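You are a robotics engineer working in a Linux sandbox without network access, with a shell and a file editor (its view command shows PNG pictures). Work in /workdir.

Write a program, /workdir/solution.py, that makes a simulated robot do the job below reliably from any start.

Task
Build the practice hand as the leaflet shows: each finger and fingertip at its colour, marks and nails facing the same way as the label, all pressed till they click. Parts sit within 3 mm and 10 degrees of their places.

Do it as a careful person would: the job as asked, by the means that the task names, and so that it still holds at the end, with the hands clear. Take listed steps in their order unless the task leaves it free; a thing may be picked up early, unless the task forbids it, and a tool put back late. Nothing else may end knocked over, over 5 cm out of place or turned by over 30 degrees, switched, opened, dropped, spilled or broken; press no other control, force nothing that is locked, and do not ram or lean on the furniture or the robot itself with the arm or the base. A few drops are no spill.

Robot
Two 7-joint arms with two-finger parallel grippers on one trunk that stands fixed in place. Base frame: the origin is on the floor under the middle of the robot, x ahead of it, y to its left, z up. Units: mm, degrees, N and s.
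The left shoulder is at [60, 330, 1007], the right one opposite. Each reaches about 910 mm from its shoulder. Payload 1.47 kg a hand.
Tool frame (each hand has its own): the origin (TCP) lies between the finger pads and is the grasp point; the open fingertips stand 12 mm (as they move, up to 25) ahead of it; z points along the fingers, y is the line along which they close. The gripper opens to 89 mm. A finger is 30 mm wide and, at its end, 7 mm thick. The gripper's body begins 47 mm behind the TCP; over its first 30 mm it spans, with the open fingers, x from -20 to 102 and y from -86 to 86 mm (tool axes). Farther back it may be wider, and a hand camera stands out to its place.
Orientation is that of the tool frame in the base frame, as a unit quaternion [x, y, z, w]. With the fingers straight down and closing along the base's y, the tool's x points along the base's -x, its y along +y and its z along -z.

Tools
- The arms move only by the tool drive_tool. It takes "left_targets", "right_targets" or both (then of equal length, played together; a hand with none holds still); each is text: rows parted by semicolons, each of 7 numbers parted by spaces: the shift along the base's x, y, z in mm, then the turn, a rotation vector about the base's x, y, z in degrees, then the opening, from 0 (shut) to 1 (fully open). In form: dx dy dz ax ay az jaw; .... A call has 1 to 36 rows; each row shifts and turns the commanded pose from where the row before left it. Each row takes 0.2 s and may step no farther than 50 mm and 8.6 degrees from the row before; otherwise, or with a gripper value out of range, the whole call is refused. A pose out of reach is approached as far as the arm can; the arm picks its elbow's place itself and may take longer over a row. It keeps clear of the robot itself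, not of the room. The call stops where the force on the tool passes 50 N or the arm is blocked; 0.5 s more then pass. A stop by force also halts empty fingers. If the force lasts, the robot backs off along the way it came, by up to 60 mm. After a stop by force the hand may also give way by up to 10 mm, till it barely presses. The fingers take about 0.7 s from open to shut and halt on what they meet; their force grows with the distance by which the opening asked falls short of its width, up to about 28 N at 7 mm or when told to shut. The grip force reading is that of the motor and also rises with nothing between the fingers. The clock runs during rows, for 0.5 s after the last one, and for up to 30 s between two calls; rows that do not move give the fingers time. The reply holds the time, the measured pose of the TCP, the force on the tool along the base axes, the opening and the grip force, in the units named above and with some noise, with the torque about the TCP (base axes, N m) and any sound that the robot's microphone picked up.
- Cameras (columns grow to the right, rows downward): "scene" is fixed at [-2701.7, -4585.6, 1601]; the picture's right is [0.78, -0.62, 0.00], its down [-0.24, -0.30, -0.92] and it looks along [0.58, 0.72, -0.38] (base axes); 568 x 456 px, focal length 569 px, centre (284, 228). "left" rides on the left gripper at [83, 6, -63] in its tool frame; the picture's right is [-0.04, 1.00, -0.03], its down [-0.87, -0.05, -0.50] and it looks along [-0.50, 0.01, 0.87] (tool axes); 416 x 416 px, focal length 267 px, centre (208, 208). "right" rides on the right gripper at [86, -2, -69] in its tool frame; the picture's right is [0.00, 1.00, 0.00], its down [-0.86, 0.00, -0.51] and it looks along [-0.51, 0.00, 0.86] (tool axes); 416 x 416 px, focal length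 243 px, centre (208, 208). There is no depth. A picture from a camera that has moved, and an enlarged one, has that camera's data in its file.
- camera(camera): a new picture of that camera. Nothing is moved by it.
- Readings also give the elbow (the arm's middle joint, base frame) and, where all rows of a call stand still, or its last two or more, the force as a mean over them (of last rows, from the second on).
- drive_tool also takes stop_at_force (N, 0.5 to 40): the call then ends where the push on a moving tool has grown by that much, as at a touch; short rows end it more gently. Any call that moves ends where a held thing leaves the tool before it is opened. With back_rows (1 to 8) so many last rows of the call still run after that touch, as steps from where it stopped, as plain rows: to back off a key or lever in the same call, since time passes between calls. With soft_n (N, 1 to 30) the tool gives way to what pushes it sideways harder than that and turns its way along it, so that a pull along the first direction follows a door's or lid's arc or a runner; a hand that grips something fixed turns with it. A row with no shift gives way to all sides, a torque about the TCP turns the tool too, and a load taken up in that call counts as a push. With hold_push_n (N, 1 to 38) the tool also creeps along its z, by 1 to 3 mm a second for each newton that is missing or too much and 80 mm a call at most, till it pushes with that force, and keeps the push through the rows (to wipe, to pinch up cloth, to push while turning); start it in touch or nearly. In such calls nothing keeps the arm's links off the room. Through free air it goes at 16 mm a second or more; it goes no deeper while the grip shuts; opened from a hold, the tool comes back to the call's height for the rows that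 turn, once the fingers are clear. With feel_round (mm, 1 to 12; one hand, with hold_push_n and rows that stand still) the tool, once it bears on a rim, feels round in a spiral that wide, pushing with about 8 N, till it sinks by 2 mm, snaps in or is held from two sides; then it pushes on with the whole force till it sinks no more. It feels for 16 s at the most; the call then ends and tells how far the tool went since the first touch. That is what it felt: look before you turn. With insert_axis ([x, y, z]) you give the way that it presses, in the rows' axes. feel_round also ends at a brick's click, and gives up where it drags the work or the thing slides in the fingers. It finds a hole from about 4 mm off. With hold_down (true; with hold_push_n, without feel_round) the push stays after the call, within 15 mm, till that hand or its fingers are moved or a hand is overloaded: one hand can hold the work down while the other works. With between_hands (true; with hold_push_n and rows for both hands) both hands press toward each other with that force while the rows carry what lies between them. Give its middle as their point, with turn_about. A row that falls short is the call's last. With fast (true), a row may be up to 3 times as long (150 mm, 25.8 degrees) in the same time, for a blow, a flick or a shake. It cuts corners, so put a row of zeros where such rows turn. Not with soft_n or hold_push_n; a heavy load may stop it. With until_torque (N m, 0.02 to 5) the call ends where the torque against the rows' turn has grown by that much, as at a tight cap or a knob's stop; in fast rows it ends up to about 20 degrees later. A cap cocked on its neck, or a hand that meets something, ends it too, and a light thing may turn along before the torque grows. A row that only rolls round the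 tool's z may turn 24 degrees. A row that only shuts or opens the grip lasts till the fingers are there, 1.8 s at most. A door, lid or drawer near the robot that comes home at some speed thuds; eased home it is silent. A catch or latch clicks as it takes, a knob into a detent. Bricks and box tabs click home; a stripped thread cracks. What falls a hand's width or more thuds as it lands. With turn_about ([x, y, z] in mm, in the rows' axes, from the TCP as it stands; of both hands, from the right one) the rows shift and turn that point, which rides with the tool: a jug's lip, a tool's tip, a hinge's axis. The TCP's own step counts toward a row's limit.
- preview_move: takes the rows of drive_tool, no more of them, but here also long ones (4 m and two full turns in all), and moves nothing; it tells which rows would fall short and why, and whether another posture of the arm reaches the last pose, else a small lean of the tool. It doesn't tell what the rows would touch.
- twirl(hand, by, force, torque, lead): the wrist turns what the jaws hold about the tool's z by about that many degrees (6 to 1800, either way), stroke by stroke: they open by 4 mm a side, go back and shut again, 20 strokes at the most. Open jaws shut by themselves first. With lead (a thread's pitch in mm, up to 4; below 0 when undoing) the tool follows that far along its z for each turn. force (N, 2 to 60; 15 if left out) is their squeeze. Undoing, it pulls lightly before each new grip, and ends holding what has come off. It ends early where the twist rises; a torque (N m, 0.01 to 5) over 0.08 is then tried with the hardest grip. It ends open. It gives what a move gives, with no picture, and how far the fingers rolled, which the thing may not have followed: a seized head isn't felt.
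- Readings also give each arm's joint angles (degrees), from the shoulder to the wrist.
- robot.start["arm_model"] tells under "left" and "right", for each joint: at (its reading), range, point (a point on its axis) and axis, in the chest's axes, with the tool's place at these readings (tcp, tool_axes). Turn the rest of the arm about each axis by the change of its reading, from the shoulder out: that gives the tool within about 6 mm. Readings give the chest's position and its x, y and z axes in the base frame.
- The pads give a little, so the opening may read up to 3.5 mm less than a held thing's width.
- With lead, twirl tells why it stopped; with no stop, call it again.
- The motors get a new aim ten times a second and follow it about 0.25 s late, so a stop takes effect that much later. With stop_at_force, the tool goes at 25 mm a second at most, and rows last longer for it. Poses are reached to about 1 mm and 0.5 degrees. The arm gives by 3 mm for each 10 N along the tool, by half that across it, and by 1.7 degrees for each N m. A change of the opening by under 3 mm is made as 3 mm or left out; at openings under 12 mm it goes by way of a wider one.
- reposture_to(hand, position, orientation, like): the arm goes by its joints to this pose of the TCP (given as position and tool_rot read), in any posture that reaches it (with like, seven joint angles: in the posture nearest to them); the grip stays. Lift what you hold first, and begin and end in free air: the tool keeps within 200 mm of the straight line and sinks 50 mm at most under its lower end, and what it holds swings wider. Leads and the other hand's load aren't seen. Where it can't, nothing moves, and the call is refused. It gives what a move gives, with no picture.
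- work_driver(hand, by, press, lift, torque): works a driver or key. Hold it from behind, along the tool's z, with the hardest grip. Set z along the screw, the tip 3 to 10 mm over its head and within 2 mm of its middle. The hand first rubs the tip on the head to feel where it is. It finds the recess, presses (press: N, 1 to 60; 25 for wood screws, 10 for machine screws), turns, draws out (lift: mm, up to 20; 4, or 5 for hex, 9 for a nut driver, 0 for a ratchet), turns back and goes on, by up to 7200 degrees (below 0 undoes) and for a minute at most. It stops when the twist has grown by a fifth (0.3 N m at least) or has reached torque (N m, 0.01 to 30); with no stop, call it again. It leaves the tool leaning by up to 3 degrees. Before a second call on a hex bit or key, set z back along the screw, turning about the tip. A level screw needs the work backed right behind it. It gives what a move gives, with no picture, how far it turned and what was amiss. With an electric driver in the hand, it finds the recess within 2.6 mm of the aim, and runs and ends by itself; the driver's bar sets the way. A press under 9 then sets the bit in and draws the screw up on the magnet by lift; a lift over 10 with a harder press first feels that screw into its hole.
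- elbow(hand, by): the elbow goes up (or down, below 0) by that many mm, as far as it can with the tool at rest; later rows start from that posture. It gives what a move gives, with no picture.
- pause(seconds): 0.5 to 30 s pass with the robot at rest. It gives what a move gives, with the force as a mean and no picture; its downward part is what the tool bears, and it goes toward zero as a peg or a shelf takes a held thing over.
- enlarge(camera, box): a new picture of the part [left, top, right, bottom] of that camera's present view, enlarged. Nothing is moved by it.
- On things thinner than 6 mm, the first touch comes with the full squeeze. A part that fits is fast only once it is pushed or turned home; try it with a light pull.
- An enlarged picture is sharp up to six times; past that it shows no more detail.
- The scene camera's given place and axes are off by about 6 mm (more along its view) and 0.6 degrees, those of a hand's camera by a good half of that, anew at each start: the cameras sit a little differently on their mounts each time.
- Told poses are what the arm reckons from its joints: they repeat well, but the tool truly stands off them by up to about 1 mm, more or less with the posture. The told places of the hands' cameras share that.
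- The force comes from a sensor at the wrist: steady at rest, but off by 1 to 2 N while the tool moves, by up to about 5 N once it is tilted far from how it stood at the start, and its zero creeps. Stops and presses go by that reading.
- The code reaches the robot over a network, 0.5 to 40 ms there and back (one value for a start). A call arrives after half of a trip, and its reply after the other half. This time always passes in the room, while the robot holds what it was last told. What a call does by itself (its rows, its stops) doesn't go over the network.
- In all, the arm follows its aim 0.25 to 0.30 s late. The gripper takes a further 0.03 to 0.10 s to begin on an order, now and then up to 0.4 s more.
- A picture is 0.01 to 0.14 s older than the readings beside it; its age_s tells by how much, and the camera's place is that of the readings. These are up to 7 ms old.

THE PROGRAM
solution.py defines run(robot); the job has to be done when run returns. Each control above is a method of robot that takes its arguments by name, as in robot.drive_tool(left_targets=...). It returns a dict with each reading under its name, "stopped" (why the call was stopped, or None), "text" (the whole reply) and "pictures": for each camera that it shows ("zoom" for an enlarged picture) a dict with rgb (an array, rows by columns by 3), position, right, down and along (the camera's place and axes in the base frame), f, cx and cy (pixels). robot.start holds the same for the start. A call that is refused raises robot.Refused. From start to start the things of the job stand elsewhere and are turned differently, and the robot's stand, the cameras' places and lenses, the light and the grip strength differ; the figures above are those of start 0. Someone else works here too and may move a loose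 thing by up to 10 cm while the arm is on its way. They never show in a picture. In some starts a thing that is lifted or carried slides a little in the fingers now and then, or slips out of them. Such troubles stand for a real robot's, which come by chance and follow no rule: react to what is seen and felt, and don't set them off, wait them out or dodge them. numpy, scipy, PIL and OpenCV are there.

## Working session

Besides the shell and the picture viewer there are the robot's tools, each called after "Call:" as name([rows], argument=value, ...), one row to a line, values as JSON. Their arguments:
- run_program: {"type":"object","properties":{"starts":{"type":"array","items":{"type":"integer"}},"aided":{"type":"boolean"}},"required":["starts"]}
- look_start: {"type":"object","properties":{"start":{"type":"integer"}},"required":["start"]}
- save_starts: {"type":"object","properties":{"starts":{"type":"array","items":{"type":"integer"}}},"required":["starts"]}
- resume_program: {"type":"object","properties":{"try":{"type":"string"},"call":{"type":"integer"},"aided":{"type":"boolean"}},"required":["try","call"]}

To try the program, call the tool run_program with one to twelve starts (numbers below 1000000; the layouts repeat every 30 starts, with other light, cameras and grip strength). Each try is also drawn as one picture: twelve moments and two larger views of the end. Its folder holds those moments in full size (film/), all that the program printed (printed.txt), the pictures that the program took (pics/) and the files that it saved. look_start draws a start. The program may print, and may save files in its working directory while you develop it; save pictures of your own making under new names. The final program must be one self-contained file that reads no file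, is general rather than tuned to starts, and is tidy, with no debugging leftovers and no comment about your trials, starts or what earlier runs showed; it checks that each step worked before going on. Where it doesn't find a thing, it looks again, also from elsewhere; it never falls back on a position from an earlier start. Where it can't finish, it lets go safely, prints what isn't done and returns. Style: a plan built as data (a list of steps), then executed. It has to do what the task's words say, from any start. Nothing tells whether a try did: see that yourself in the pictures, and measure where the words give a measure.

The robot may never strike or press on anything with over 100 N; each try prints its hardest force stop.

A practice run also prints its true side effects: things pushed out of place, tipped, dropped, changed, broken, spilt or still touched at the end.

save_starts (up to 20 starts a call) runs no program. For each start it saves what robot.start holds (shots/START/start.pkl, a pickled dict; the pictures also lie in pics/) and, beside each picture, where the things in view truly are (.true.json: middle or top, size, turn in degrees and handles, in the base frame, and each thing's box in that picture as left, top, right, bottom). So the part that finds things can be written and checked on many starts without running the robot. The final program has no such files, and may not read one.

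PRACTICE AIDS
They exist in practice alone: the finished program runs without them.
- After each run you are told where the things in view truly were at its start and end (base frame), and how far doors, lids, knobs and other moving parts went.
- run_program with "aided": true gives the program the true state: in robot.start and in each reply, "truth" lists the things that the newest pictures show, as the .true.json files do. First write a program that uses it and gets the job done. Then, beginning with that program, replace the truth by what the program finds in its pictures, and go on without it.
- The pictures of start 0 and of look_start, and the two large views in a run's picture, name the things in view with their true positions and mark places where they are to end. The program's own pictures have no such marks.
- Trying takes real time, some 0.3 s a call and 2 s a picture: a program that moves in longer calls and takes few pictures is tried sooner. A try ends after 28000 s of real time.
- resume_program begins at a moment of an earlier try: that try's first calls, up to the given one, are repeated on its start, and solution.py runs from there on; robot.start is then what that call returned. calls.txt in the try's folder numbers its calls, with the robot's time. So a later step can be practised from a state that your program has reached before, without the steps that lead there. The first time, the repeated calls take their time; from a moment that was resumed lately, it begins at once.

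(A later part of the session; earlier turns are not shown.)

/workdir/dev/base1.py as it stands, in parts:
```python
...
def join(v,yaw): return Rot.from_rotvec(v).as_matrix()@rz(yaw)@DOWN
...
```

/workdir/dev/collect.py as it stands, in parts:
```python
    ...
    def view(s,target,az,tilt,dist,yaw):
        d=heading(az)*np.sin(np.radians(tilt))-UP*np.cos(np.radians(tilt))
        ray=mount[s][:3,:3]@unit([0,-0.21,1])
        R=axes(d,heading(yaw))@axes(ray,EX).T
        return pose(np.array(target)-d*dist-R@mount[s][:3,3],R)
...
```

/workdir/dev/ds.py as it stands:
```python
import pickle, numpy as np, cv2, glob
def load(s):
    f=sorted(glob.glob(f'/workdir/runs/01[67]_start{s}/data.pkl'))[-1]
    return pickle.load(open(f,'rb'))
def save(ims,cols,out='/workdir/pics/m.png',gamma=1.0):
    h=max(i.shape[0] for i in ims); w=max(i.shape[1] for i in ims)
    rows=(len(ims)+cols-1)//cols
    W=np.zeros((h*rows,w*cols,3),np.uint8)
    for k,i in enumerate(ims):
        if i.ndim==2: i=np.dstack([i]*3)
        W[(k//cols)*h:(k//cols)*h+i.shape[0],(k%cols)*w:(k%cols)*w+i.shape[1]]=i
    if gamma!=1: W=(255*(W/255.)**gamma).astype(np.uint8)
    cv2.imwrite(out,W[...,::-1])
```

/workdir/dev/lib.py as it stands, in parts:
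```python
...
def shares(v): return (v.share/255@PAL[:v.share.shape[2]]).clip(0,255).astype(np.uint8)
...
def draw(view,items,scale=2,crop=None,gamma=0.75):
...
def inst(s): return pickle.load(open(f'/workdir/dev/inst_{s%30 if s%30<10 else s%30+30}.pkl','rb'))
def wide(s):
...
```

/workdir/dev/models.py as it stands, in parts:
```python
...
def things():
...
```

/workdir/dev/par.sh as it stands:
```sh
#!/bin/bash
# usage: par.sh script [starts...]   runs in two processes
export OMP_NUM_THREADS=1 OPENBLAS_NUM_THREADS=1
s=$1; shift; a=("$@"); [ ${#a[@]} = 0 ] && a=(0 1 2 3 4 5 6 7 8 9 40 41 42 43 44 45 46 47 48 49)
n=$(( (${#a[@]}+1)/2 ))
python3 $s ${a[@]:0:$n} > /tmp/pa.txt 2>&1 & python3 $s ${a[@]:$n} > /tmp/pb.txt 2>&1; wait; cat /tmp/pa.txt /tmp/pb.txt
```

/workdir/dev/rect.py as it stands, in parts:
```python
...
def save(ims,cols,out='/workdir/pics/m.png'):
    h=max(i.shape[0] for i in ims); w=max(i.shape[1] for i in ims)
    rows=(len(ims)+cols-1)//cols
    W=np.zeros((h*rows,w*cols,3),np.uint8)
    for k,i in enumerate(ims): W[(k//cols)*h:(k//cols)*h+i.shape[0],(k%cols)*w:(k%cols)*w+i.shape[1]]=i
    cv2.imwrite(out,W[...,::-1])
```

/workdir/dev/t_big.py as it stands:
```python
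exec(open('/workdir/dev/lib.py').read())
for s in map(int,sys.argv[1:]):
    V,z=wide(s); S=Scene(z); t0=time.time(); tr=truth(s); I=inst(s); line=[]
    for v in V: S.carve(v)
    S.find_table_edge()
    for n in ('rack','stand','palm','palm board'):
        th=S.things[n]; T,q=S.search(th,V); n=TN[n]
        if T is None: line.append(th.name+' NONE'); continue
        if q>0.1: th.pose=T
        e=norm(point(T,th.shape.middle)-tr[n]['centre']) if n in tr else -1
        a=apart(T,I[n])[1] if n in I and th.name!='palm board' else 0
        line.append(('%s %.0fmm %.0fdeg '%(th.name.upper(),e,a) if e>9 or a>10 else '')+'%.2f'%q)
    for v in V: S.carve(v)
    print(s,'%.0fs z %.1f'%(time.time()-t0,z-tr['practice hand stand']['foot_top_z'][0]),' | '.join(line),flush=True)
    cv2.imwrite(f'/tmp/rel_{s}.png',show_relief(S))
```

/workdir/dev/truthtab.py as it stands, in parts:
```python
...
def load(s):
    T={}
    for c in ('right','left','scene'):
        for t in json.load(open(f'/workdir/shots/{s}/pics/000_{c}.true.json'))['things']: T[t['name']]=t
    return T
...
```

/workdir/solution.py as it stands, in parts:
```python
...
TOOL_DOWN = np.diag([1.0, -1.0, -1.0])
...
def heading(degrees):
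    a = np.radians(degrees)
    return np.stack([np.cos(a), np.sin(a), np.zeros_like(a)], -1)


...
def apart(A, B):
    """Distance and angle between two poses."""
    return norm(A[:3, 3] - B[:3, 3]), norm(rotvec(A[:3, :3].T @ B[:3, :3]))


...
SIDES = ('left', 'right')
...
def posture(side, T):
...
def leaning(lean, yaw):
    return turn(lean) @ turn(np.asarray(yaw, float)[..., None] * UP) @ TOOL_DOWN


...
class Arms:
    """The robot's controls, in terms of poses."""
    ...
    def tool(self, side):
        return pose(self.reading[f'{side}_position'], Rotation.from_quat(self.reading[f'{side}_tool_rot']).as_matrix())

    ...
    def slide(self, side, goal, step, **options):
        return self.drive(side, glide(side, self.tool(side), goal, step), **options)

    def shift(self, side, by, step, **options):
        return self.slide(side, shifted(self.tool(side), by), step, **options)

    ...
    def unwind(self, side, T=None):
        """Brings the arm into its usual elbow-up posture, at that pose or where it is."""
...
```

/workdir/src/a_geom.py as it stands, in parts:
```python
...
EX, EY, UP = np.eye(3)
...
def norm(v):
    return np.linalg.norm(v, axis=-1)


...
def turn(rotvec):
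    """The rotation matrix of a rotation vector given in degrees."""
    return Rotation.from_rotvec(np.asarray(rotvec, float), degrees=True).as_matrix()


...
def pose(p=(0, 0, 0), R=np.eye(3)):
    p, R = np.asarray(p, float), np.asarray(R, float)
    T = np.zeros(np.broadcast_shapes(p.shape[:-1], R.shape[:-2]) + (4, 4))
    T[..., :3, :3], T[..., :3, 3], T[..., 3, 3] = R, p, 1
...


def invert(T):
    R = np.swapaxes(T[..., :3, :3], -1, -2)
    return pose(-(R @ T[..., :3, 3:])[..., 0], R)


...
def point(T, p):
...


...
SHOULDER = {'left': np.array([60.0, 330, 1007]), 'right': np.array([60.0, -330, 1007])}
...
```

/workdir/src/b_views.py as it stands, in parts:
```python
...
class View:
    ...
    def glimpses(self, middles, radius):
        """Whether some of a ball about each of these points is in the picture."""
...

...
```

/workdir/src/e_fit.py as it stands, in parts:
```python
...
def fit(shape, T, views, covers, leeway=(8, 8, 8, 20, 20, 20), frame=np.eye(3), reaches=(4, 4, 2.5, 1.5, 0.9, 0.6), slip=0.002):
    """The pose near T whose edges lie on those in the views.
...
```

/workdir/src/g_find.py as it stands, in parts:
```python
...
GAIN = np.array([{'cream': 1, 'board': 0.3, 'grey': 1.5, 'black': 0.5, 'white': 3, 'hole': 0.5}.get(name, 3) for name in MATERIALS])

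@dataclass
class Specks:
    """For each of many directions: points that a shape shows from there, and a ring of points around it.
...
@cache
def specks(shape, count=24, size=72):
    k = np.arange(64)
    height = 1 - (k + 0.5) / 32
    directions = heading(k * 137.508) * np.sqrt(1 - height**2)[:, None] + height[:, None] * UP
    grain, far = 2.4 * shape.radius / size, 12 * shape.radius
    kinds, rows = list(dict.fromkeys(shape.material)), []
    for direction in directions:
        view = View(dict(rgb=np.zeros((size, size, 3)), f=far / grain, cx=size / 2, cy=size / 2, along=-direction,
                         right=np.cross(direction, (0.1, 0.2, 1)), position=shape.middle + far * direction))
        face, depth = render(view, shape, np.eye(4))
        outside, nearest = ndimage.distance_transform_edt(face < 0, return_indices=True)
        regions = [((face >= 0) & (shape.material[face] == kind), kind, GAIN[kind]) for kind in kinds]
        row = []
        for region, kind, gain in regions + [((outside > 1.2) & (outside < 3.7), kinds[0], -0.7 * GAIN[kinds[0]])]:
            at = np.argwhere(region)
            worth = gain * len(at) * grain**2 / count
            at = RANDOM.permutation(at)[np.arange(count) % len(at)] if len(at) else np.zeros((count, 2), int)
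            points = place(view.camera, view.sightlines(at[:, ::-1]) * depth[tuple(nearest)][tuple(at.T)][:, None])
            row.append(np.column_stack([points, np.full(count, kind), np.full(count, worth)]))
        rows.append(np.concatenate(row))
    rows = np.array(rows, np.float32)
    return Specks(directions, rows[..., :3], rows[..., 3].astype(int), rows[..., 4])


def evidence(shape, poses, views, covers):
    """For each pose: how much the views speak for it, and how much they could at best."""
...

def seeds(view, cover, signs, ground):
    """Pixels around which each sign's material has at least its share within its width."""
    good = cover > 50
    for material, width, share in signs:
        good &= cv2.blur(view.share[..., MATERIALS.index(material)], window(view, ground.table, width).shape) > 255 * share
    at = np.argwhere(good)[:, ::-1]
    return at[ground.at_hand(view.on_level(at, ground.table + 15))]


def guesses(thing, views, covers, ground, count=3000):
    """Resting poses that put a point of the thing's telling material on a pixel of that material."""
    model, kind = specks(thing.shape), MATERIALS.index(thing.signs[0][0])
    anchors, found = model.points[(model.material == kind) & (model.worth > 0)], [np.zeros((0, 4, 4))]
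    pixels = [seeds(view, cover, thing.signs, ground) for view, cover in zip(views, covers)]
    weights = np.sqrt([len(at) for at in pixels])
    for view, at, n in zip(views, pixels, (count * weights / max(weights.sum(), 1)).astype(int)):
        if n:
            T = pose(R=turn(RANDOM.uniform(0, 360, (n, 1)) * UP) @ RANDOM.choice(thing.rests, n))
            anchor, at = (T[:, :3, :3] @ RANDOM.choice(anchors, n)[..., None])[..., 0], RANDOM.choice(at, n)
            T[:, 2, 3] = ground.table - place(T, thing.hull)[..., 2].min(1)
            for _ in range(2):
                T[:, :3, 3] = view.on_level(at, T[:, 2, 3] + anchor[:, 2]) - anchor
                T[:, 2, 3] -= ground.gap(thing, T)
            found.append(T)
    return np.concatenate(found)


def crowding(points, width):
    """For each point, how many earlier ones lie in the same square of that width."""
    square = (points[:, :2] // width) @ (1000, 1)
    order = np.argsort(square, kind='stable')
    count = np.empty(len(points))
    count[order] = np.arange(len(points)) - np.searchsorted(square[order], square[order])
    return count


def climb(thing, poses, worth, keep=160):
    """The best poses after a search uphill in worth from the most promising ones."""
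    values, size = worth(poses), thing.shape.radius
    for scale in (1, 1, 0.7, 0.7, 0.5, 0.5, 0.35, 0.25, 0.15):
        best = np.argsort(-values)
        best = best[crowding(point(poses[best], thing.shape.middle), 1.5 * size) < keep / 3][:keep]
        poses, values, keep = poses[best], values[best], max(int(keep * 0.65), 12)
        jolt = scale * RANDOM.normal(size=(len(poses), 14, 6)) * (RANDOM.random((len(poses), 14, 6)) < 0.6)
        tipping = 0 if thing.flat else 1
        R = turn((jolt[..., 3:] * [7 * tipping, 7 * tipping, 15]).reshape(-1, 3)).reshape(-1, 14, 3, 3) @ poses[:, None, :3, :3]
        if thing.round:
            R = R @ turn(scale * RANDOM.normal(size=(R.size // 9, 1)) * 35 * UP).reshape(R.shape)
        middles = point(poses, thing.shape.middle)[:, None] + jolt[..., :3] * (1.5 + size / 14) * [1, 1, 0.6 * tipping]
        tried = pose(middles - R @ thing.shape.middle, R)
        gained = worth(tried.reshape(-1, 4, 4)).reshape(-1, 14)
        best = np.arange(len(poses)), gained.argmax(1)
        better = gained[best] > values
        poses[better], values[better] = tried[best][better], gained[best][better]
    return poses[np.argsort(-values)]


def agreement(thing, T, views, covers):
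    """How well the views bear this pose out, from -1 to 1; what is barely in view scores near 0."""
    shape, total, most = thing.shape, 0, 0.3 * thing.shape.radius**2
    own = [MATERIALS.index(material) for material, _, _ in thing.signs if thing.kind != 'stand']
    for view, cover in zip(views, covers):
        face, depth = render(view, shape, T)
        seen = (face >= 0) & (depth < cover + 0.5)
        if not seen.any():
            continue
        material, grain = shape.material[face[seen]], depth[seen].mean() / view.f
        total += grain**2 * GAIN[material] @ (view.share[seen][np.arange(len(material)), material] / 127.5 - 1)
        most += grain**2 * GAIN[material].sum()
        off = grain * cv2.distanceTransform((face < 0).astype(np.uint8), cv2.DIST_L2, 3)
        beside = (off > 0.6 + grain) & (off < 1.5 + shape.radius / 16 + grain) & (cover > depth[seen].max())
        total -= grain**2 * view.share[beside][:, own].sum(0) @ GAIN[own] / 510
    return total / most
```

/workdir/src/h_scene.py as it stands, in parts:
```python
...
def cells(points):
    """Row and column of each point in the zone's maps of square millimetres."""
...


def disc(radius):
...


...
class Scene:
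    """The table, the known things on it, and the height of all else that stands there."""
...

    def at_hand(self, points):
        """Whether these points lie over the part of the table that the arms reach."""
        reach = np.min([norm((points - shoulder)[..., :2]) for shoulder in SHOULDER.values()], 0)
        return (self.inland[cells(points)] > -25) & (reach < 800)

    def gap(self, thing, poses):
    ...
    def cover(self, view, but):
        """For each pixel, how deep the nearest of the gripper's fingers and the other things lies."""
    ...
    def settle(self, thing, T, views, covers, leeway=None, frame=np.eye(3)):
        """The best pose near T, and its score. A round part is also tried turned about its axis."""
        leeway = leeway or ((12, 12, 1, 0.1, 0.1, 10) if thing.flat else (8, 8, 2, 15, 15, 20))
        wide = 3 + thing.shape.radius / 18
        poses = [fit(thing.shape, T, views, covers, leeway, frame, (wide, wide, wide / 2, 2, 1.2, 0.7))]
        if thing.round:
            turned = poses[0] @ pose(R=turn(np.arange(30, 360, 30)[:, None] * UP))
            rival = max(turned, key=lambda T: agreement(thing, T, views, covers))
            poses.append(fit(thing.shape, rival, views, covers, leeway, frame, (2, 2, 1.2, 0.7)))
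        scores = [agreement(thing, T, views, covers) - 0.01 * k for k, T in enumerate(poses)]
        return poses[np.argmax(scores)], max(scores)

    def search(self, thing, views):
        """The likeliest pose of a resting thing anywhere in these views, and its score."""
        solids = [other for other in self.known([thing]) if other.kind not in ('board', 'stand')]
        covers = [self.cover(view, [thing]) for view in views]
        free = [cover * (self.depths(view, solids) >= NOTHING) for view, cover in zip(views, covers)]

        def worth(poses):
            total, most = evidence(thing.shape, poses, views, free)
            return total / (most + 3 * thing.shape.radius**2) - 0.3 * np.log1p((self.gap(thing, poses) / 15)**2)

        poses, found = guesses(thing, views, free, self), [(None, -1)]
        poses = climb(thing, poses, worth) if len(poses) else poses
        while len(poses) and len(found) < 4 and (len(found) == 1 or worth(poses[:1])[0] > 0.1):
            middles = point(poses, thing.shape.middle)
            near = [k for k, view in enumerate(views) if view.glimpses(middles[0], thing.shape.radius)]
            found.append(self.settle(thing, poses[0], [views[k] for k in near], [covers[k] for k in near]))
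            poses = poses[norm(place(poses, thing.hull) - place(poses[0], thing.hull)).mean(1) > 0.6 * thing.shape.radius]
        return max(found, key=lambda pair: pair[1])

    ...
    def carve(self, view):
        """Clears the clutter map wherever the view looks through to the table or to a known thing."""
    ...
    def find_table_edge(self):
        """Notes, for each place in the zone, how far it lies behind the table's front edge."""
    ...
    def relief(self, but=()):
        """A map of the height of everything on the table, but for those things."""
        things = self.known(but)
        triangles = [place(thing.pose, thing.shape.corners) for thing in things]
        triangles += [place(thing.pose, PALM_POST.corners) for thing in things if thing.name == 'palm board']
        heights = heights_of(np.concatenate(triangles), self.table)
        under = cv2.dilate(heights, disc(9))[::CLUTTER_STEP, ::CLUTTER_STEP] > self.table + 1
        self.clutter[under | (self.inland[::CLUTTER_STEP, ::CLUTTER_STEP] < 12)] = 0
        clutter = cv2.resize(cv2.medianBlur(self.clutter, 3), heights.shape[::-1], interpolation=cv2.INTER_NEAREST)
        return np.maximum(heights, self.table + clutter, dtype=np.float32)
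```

View /workdir/pics/m.png

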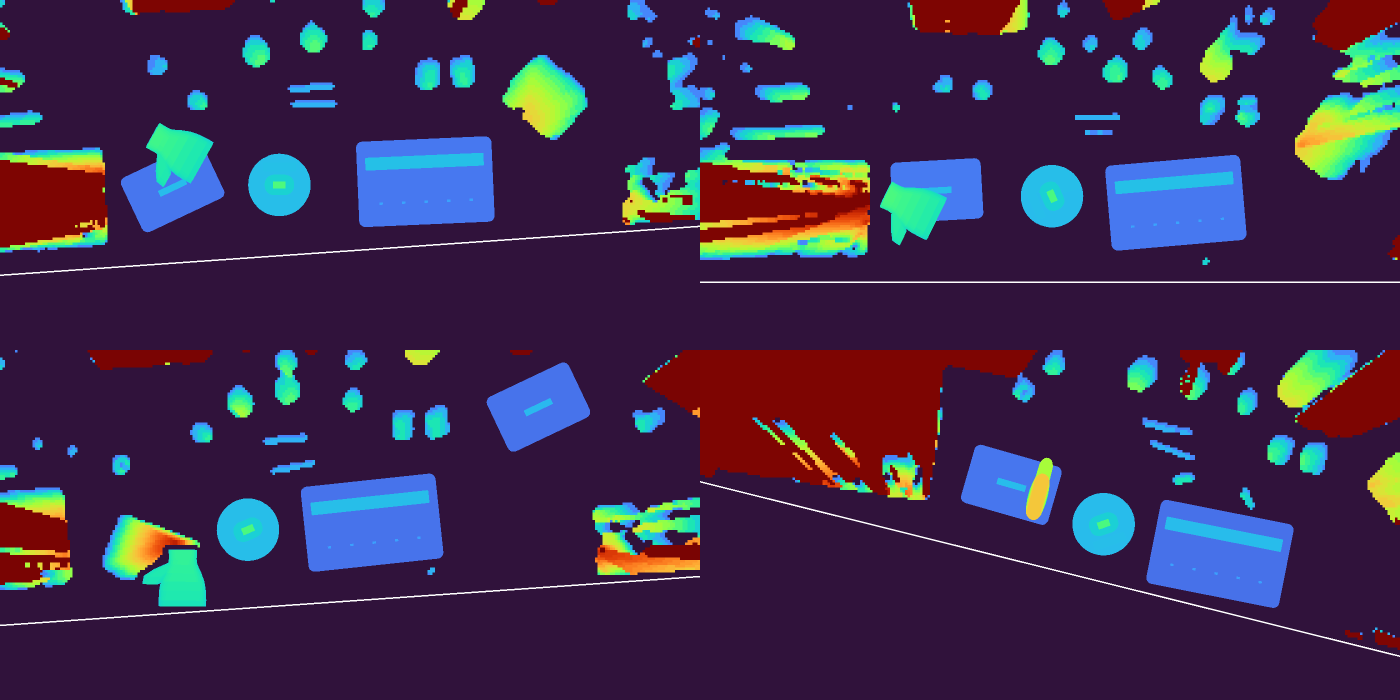

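```bash
cd /workdir; rm pics/m.png; python3 - <<'EOF'
p='src/h_scene.py'; s=open(p).read()
s=s.replace('''A round part is also tried turned about its axis."""''','''The thing is also tried turned about its axis."""''')
s=s.replace('''        if thing.round:
            turned = poses[0] @ pose(R=turn(np.arange(30, 360, 30)[:, None] * UP))
            rival = max(turned, key=lambda T: agreement(thing, T, views, covers))
            poses.append(fit(thing.shape, rival, views, covers, leeway, frame, (2, 2, 1.2, 0.7)))
''','''        turned = poses[0] @ spun(range(30, 360, 30) if thing.round else [180])
        rival = max(turned, key=lambda T: agreement(thing, T, views, covers))
        poses.append(fit(thing.shape, rival, views, covers, leeway, frame, (wide / 2, 2, 1.2, 0.7)))
''')
s=s.replace('''    def search(self, thing, views):
        """The likeliest pose of a resting thing anywhere in these views, and its score."""''','''    def search(self, thing, views, near=None):
        """The likeliest pose of a resting thing in these views, anywhere or near a point, and its score."""''')
s=s.replace("guesses(thing, views, free, self)","guesses(thing, views, free, self, near)")
s=s.replace('''            near = [k for k, view in enumerate(views) if view.glimpses(middles[0], thing.shape.radius)]
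            found.append(self.settle(thing, poses[0], [views[k] for k in near], [covers[k] for k in near]))''','''            showing = [k for k, view in enumerate(views) if view.glimpses(middles[0], thing.shape.radius)]
            found.append(self.settle(thing, poses[0], [views[k] for k in showing], [covers[k] for k in showing]))''')
s=s.replace('''    def at_hand(self, points):
        """Whether these points lie over the part of the table that the arms reach."""
        reach = np.min([norm((points - shoulder)[..., :2]) for shoulder in SHOULDER.values()], 0)
        return (self.inland[cells(points)] > -25) & (reach < 800)
''','''    def at_hand(self, points, near=None):
        """Whether these points lie over the part of the table that the arms reach, and near that point if one is given."""
        reach = np.min([norm((points - shoulder)[..., :2]) for shoulder in SHOULDER.values()], 0)
        return (self.inland[cells(points)] > -25) & (reach < 800) & (near is None or norm(points - near) < 170)
''')
s=s.replace("cv2.resize(cv2.medianBlur(self.clutter, 3), heights","cv2.resize(clutter, heights")
s=s.replace("        clutter = cv2.resize(","        clutter = cv2.morphologyEx(cv2.medianBlur(self.clutter, 3), cv2.MORPH_CLOSE, disc(2.5))\n        clutter = cv2.resize(")
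open(p,'w').write(s)
p='src/g_find.py'; s=open(p).read()
s=s.replace("signs, ground):","signs, ground, near):").replace("ground.table + 15))]","ground.table + 15), near)]").replace("covers, ground, count=3000","covers, ground, near, count=5000").replace("thing.signs, ground) for","thing.signs, ground, near) for")
s=s.replace("1.5 + shape.radius / 16 + grain","shape.radius / 9 + grain")
open(p,'w').write(s)
p='src/a_geom.py'; s=open(p).read()
s=s.replace('''def invert(T):''','''def spun(degrees, p=(0, 0, 0)):
    """Poses that are turned about z alone."""
    return pose(p, turn(np.asarray(degrees, float)[..., None] * UP))


def invert(T):''')
open(p,'w').write(s)
p='dev/t_big.py'; s=open(p).read()
s=s.replace("S.search(th,V)","S.search(th,V,S.things['palm'].middle if n=='palm board' else None)")
open(p,'w').write(s)
EOF
dev/par.sh dev/t_big.py 60 61 40 41 42 43 44 45 46 47 48 49
```

```text
60 6s z -1.7 0.41 | 0.76 | 0.90 | 0.78
61 6s z -0.4 0.44 | 0.65 | 0.85 | 0.78
40 5s z -1.7 0.50 | 0.68 | 0.88 | 0.71
41 5s z -0.3 0.51 | 0.59 | PALM 186mm 178deg 0.71 | 0.35
42 4s z -1.5 0.42 | 0.79 | 0.87 | PALM BOARD 225mm 0deg 0.55
43 5s z 0.5 0.53 | 0.68 | 0.78 | 0.77
44 5s z 0.6 0.46 | 0.58 | 0.86 | 0.76
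45 4s z 0.3 0.52 | 0.67 | PALM 23mm 172deg 0.69 | 0.79
46 4s z -0.9 0.47 | 0.77 | 0.85 | 0.70
47 4s z -2.1 0.52 | 0.69 | 0.89 | 0.75
48 5s z -0.6 0.51 | 0.72 | 0.88 | 0.70
49 4s z -0.2 0.49 | 0.74 | 0.82 | 0.83
```

```bash
cd /workdir; python3 - <<'EOF'
p='src/g_find.py'; s=open(p).read()
s=s.replace("count=24, size=72","count=32, size=72").replace("(outside < 3.7), kinds[0], -0.7 *","(outside < 5), kinds[0], -0.9 *")
a=s.index('def crowding'); b=s.index('def climb')
s=s[:a]+'''def crowding(places):
    """For each place, how many earlier ones lie in the same unit cell."""
    cell = np.floor(places) @ 100.0**np.arange(places.shape[1])
    order = np.argsort(cell, kind='stable')
    count = np.empty(len(places))
    count[order] = np.arange(len(places)) - np.searchsorted(cell[order], cell[order])
    return count


'''+s[b:]
s=s.replace('''        best = best[crowding(point(poses[best], thing.shape.middle), 1.5 * size) < keep / 3][:keep]
''','''        places = np.column_stack([point(poses, thing.shape.middle)[:, :2] / (1.5 * size), poses[:, :3, 2] + 0.5])
        best = best[crowding(places[best]) < keep / 10][:keep]
''').replace("keep=160","keep=240").replace("max(int(keep * 0.65), 12)","max(int(keep * 0.65), 20)")
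s=s.replace("@ GAIN[own] / 510","@ GAIN[own] / (510 if thing.round else 255)")
open(p,'w').write(s)
p='src/h_scene.py'; s=open(p).read()
s=s.replace("(most + 3 * thing.shape.radius**2)","(most + 1.5 * thing.shape.radius**2)").replace("len(found) < 4","len(found) < 5").replace("> 0.6 * thing.shape.radius","> 0.3 * thing.shape.radius")
open(p,'w').write(s)
EOF
dev/par.sh dev/t_big.py 60 61 40 41 42 43 44 45 46 47 48 49
```

```text
60 7s z -1.7 0.41 | 0.76 | 0.89 | 0.77
61 8s z -0.4 0.44 | 0.65 | 0.83 | 0.78
40 5s z -1.7 0.50 | 0.67 | 0.87 | 0.71
41 5s z -0.3 0.51 | 0.59 | PALM 179mm 118deg 0.65 | PALM BOARD 30mm 0deg 0.14
42 5s z -1.5 0.42 | 0.79 | 0.87 | 0.71
43 5s z 0.5 0.53 | 0.68 | 0.77 | 0.78
44 6s z 0.6 0.46 | 0.58 | 0.85 | 0.76
45 6s z 0.3 0.51 | 0.67 | 0.85 | 0.81
46 5s z -0.9 0.47 | 0.77 | 0.83 | 0.70
47 5s z -2.1 0.52 | 0.69 | 0.88 | 0.75
48 5s z -0.6 0.51 | 0.72 | 0.87 | 0.69
49 5s z -0.2 0.48 | 0.75 | 0.82 | 0.83
```

```bash
cd /workdir; cat > /tmp/t.py <<'EOF'
exec(open('/workdir/dev/lib.py').read())
s=41; V,z=wide(s); S=Scene(z); I=inst(s)
for v in V: S.carve(v)
S.find_table_edge(); th=S.things['palm']; T,q=S.search(th,V); C=[S.cover(v,[th]) for v in V]
T2,q2=S.settle(th,I['plastic palm'],V,C); print(q,q2,evidence(th.shape,np.array([T,T2]),V,C),S.gap(th,T),T[:3,2])
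save([draw(v,[(th.shape,T),(th.shape,T2)],1) for v in V[3:]]+[shares(v) for v in V[3:]],3)
EOF
python3 /tmp/t.py
```

```text
0.6532760199059835 0.7357508433475975 (array([13506.61,  8529.74]), array([17138.89,  9831.95])) -4.47786527471294 [0.91 0.42 0.04]
```

View /workdir/pics/m.png

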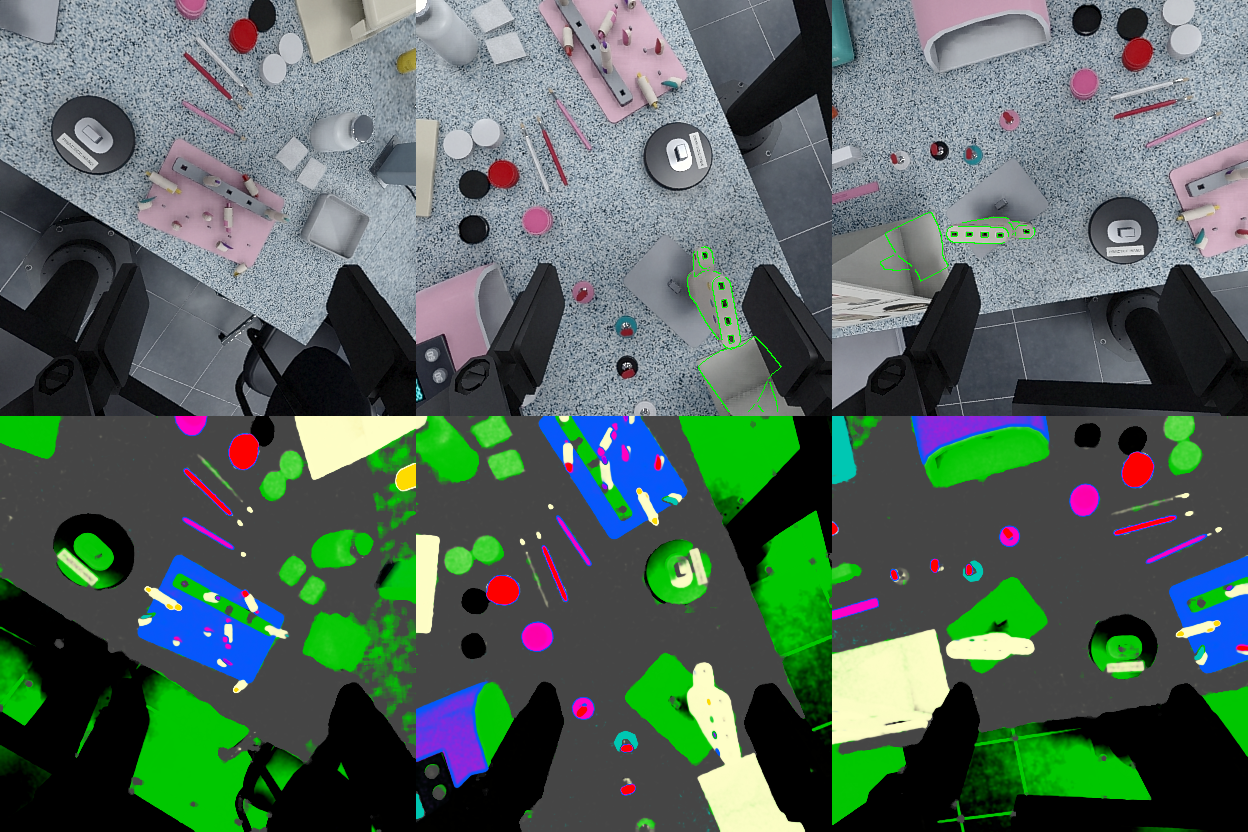

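```bash
cd /workdir; rm pics/m.png; python3 - <<'EOF'
p='src/g_find.py'; s=open(p).read()
s=s.replace("kinds[0], -0.9 * GAIN[kinds[0]])","kinds[0], -halo_gain(shape) * GAIN[kinds[0]])")
s=s.replace("@ GAIN[own] / (510 if thing.round else 255)","@ GAIN[own] * halo_gain(shape) / 255")
s=s.replace('''@dataclass
class Specks''','''def halo_gain(shape):
    """How much a shape's own colour counts against it just outside it. Small parts often lie close together."""
    return 0.6 if shape.radius < 60 else 2


@dataclass
class Specks''')
open(p,'w').write(s)
EOF
dev/par.sh dev/t_big.py 60 61 40 41 42 43 44 45 46 47 48 49
```

```text
60 6s z -1.7 0.41 | 0.76 | 0.89 | 0.76
61 7s z -0.4 0.44 | 0.65 | 0.80 | 0.78
40 5s z -1.7 0.49 | 0.68 | 0.84 | 0.70
41 4s z -0.3 0.51 | 0.59 | 0.69 | 0.74
42 5s z -1.5 0.42 | 0.80 | 0.86 | 0.70
43 5s z 0.5 0.53 | 0.68 | 0.78 | 0.77
44 5s z 0.6 0.45 | 0.58 | 0.84 | 0.76
45 6s z 0.3 0.51 | 0.67 | 0.85 | 0.81
46 5s z -0.9 0.47 | 0.77 | 0.78 | 0.70
47 5s z -2.1 0.52 | 0.69 | 0.87 | 0.74
48 5s z -0.6 0.51 | 0.72 | 0.85 | 0.69
49 5s z -0.2 0.48 | 0.74 | 0.82 | 0.83
```

```bash
cd /workdir; cat > /tmp/x.py <<'EOF'

import pickle
def run(robot):
    A=Arms(robot); s='right'; log=[]
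    for q in SIDES:
        P=pose((330, 420 * np.sign(SHOULDER[q][1]), 1120), TOOL_DOWN)
        A.shift(q,(1120-A.tool(q)[2,3])*UP,40); A.unwind(q,P); A.slide(q,P,40)
    for R in (450,580,690):
        p=SHOULDER[s]*[1,1,0]+R*heading(15.)+900*UP; V=pose(p,TOOL_DOWN)
        A.slide(s,V,40)
        for az in (0,20,45,90,135,180,-135,-90,-45,-20):
            T=pose(p,leaning(50*np.cross(UP,-heading(15.+az)),0)); t0=A.reading['t']
            m=posture(s,T)
            if m.spare[0]<-25: continue
            r=A.slide(s,T,40); q=np.array(A.reading[s+'_joint angles']); e=apart(T,A.tool(s)); t=A.reading['t']-t0
            r2=A.slide(s,V,40); q2=np.array(A.reading[s+'_joint angles']); e2=apart(V,A.tool(s))
            log.append('%d %4d err %.0f %.0f t %.1f %s model %s sp %.0f back %.0f %s %s %s'%(R,az,*e,t,q.round().astype(int),m.joints[0,4:].round().astype(int),m.spare[0],e2[0],q2[[2,4,5]].round().astype(int),r or '',r2 or ''))
            A.unwind(s,V)
    open('log.txt','w').write('\n'.join(log))
EOF
cat src/*.py /tmp/x.py > solution.py
python3 - <<'EOF'
import pickle,numpy as np
T=pickle.load(open('/workdir/dev/truths.pkl','rb'))
def d(c): return min(np.hypot(c[0]-60,c[1]-y) for y in (330,-330))
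for s,t in T.items(): print(s,'stand %d palm %d'%(d(t['practice hand stand']['centre']),d(t['plastic palm']['centre'])),sorted([int(d(v['centre'])) for k,v in t.items() if 'finger' in k or 'thumb' in k])[-3:],end=' ; ')
EOF
```

```text
0 stand 579 palm 635 [643, 660, 687] ; 1 stand 603 palm 513 [607, 629, 648] ; 2 stand 658 palm 623 [650, 668, 669] ; 3 stand 641 palm 602 [598, 650, 676] ; 4 stand 544 palm 703 [563, 585, 606] ; 5 stand 570 palm 586 [626, 652, 689] ; 6 stand 619 palm 568 [630, 633, 708] ; 7 stand 573 palm 489 [672, 682, 682] ; 8 stand 658 palm 590 [663, 735, 760] ; 9 stand 490 palm 435 [654, 667, 671] ; 40 stand 700 palm 677 [665, 681, 759] ; 41 stand 463 palm 483 [607, 642, 680] ; 42 stand 581 palm 494 [668, 673, 698] ; 43 stand 664 palm 700 [612, 640, 692] ; 44 stand 717 palm 692 [604, 619, 635] ; 45 stand 670 palm 590 [695, 731, 760] ; 46 stand 629 palm 588 [682, 705, 713] ; 47 stand 582 palm 637 [662, 678, 694] ; 48 stand 625 palm 572 [617, 632, 726] ; 49 stand 698 palm 695 [678, 700, 770] ; 
```

Call:
run_program(starts=[60], aided=true)

```text
start 60: the program ran to its end; ended at 132 s after 58 calls; force stops 0; side effects: none; picture: runs/020_start60/film.png
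truly, at the start (base frame, mm): practice hand stand middle [629.0, 219.0, 780.0], turned 90.0 degrees; plastic palm middle [688.0, 431.0, 779.0], turned -30.0 degrees; plastic thumb middle [564.0, 17.0, 771.0], turned -12.0 degrees; plastic index finger middle [645.0, 23.0, 771.0], turned -11.0 degrees; plastic long finger middle [658.0, -174.0, 803.0], turned -78.0 degrees; plastic ring finger middle [673.0, -19.0, 801.0], turned -80.0 degrees; plastic little finger middle [636.0, -43.0, 771.0], turned 144.0 degrees; red fingertip middle [599.0, -85.0, 780.0], turned 99.0 degrees; yellow fingertip middle [607.0, 4.0, 771.0], turned 18.0 degrees; teal fingertip middle [566.0, -137.0, 771.0], turned -15.0 degrees; purple fingertip middle [587.0, -102.0, 771.0], turned 153.0 degrees; pink fingertip middle [576.0, -47.0, 780.0], turned 83.0 degrees; pink parts board middle [636.0, -71.0, 766.0], turned -88.0 degrees
truly, at the end (base frame, mm): practice hand stand middle [629.0, 219.0, 780.0], turned 90.0 degrees; plastic palm middle [688.0, 431.0, 779.0], turned -30.0 degrees; plastic thumb middle [564.0, 17.0, 771.0], turned -12.0 degrees; plastic index finger middle [645.0, 23.0, 771.0], turned -11.0 degrees; plastic long finger middle [658.0, -174.0, 803.0], turned -78.0 degrees; plastic ring finger middle [673.0, -19.0, 801.0], turned -80.0 degrees; plastic little finger middle [636.0, -43.0, 771.0], turned 144.0 degrees; red fingertip middle [599.0, -85.0, 780.0], turned 99.0 degrees; yellow fingertip middle [607.0, 4.0, 771.0], turned 18.0 degrees; teal fingertip middle [566.0, -137.0, 771.0], turned -15.0 degrees; purple fingertip middle [587.0, -102.0, 771.0], turned 153.0 degrees; pink fingertip middle [576.0, -47.0, 780.0], turned 83.0 degrees; pink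 parts board middle [636.0, -71.0, 766.0], turned -88.0 degrees; cotton pad middle [850.0, -147.0, 760.0], its own corners [[813.0, -127.0, 760.0], [826.0, -175.0, 760.0], [887.0, -168.0, 760.0], [873.0, -119.0, 760.0]], 100% lying open; cotton pad middle [845.0, -78.0, 760.0], its own corners [[813.0, -52.0, 760.0], [817.0, -101.0, 760.0], [878.0, -104.0, 760.0], [873.0, -54.0, 760.0]], 100% lying open; instrument tray middle [796.0, -309.0, 772.0], turned -129.0 degrees
```

```bash
cd /workdir; cat runs/020_start60/log.txt
```

```text
450    0 err 1 0 t 2.4 [ 47  -4 -30 166   6 -32  10] model [ 180    5 -165] sp 320 back 1 [44 -1 52]  
450   20 err 1 0 t 2.3 [ 16 -10   0 149 116  16 -96] model [118  17 -98] sp 350 back 1 [15 -1 52]  
450   45 err 0 0 t 2.4 [  1  -6   0 146  81  42 -64] model [ 81  41 -64] sp 338 back 0 [15  0 52]  
450   90 err 1 0 t 2.4 [-14  15   8 119  46  75 -30] model [ 47  76 -31] sp 213 back 1 [14  0 51]  
450  135 err 1 0 t 2.4 [-10  35  14  86  18 102   2] model [ 24 104  -3] sp 95 back 1 [15  0 52]  
450  180 err 1 0 t 2.4 [  7  46  13  68  -6 118  20] model [  0 117  15] sp 48 back 0 [15 -1 52]  
450 -135 err 1 0 t 2.3 [ 18  35  14  86 -30 106  37] model [-24 104  33] sp 95 back 1 [16  0 51]  
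450  -90 err 2 1 t 2.3 [ 17  16  21 118 -51  80  63] model [-47  76  61] sp 213 back 0 [16  0 51]  
450  -45 err 0 0 t 2.3 [ -5  -8  32 147 -78  38  93] model [-81  41  94] sp 338 back 1 [15 -1 51]  
450  -20 err 1 0 t 2.4 [-64 -42  74 160 -48 -26  78] model [-118   17  128] sp 350 back 1 [12  0 52]  
580    0 err 0 0 t 2.3 [ 26  15 -14 140 -11 -25  26] model [-180    0 -165] sp 196 back 0 [ 20 -10  60]  
580   20 err 1 1 t 2.4 [-53  35  75 134  40 -17 -39] model [114  15 -93] sp 230 back 1 [14 -6 60]  
580   45 err 1 0 t 2.4 [-31  18  40 122  69  30 -54] model [ 78  40 -57] sp 222 back 1 [14 -7 60]  
580   90 err 0 0 t 2.4 [-22  38  27  89  34  73 -14] model [ 48  81 -21] sp 99 back 1 [13 -7 60]  
580  -90 err 0 0 t 2.4 [ 31  36   1  88 -48  81  51] model [-48  81  51] sp 99 back 0 [13 -6 60]  
580  -45 err 0 0 t 2.4 [ 28  15  -3 121 -78  39  87] model [-78  40  87] sp 222 back 0 [11 -5 60]  
580  -20 err 0 0 t 2.3 [  30   12  -16  124 -109   13  120] model [-114   15  123] sp 230 back 0 [ 7 -3 60]  
690    0 err 1 0 t 2.3 [ 16  30  -2 115  -8 -15  23] model [-180   11 -165] sp 88 back 1 [ 8 -7 78]  
690   20 err 1 0 t 2.3 [-26  38  46 112  16  -6 -14] model [101  15 -79] sp 136 back 1 [ 6 -5 76]  
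690   45 err 0 0 t 2.3 [-25  39  40  98  41  26 -32] model [ 70  41 -45] sp 126 back 1 [ 6 -4 77]  
690   90 err 1 0 t 2.4 [-8 70 26 33 25 90  2] model [48 94 -4] sp 3 back 0 [ 5 -4 77]  
690  -90 err 0 0 t 2.4 [ 36  68 -16  36 -33  91  31] model [-48  94  34] sp 3 back 0 [ 5 -4 77]  
690  -45 err 1 0 t 2.4 [ 44  35 -26  97 -55  31  69] model [-70  41  75] sp 126 back 1 [ 4 -3 77]  
690  -20 err 1 0 t 2.4 [ 52  37 -46 109 -42  -5  68] model [-101   15  109] sp 136 back 1 [ 6 -6 77]  
```

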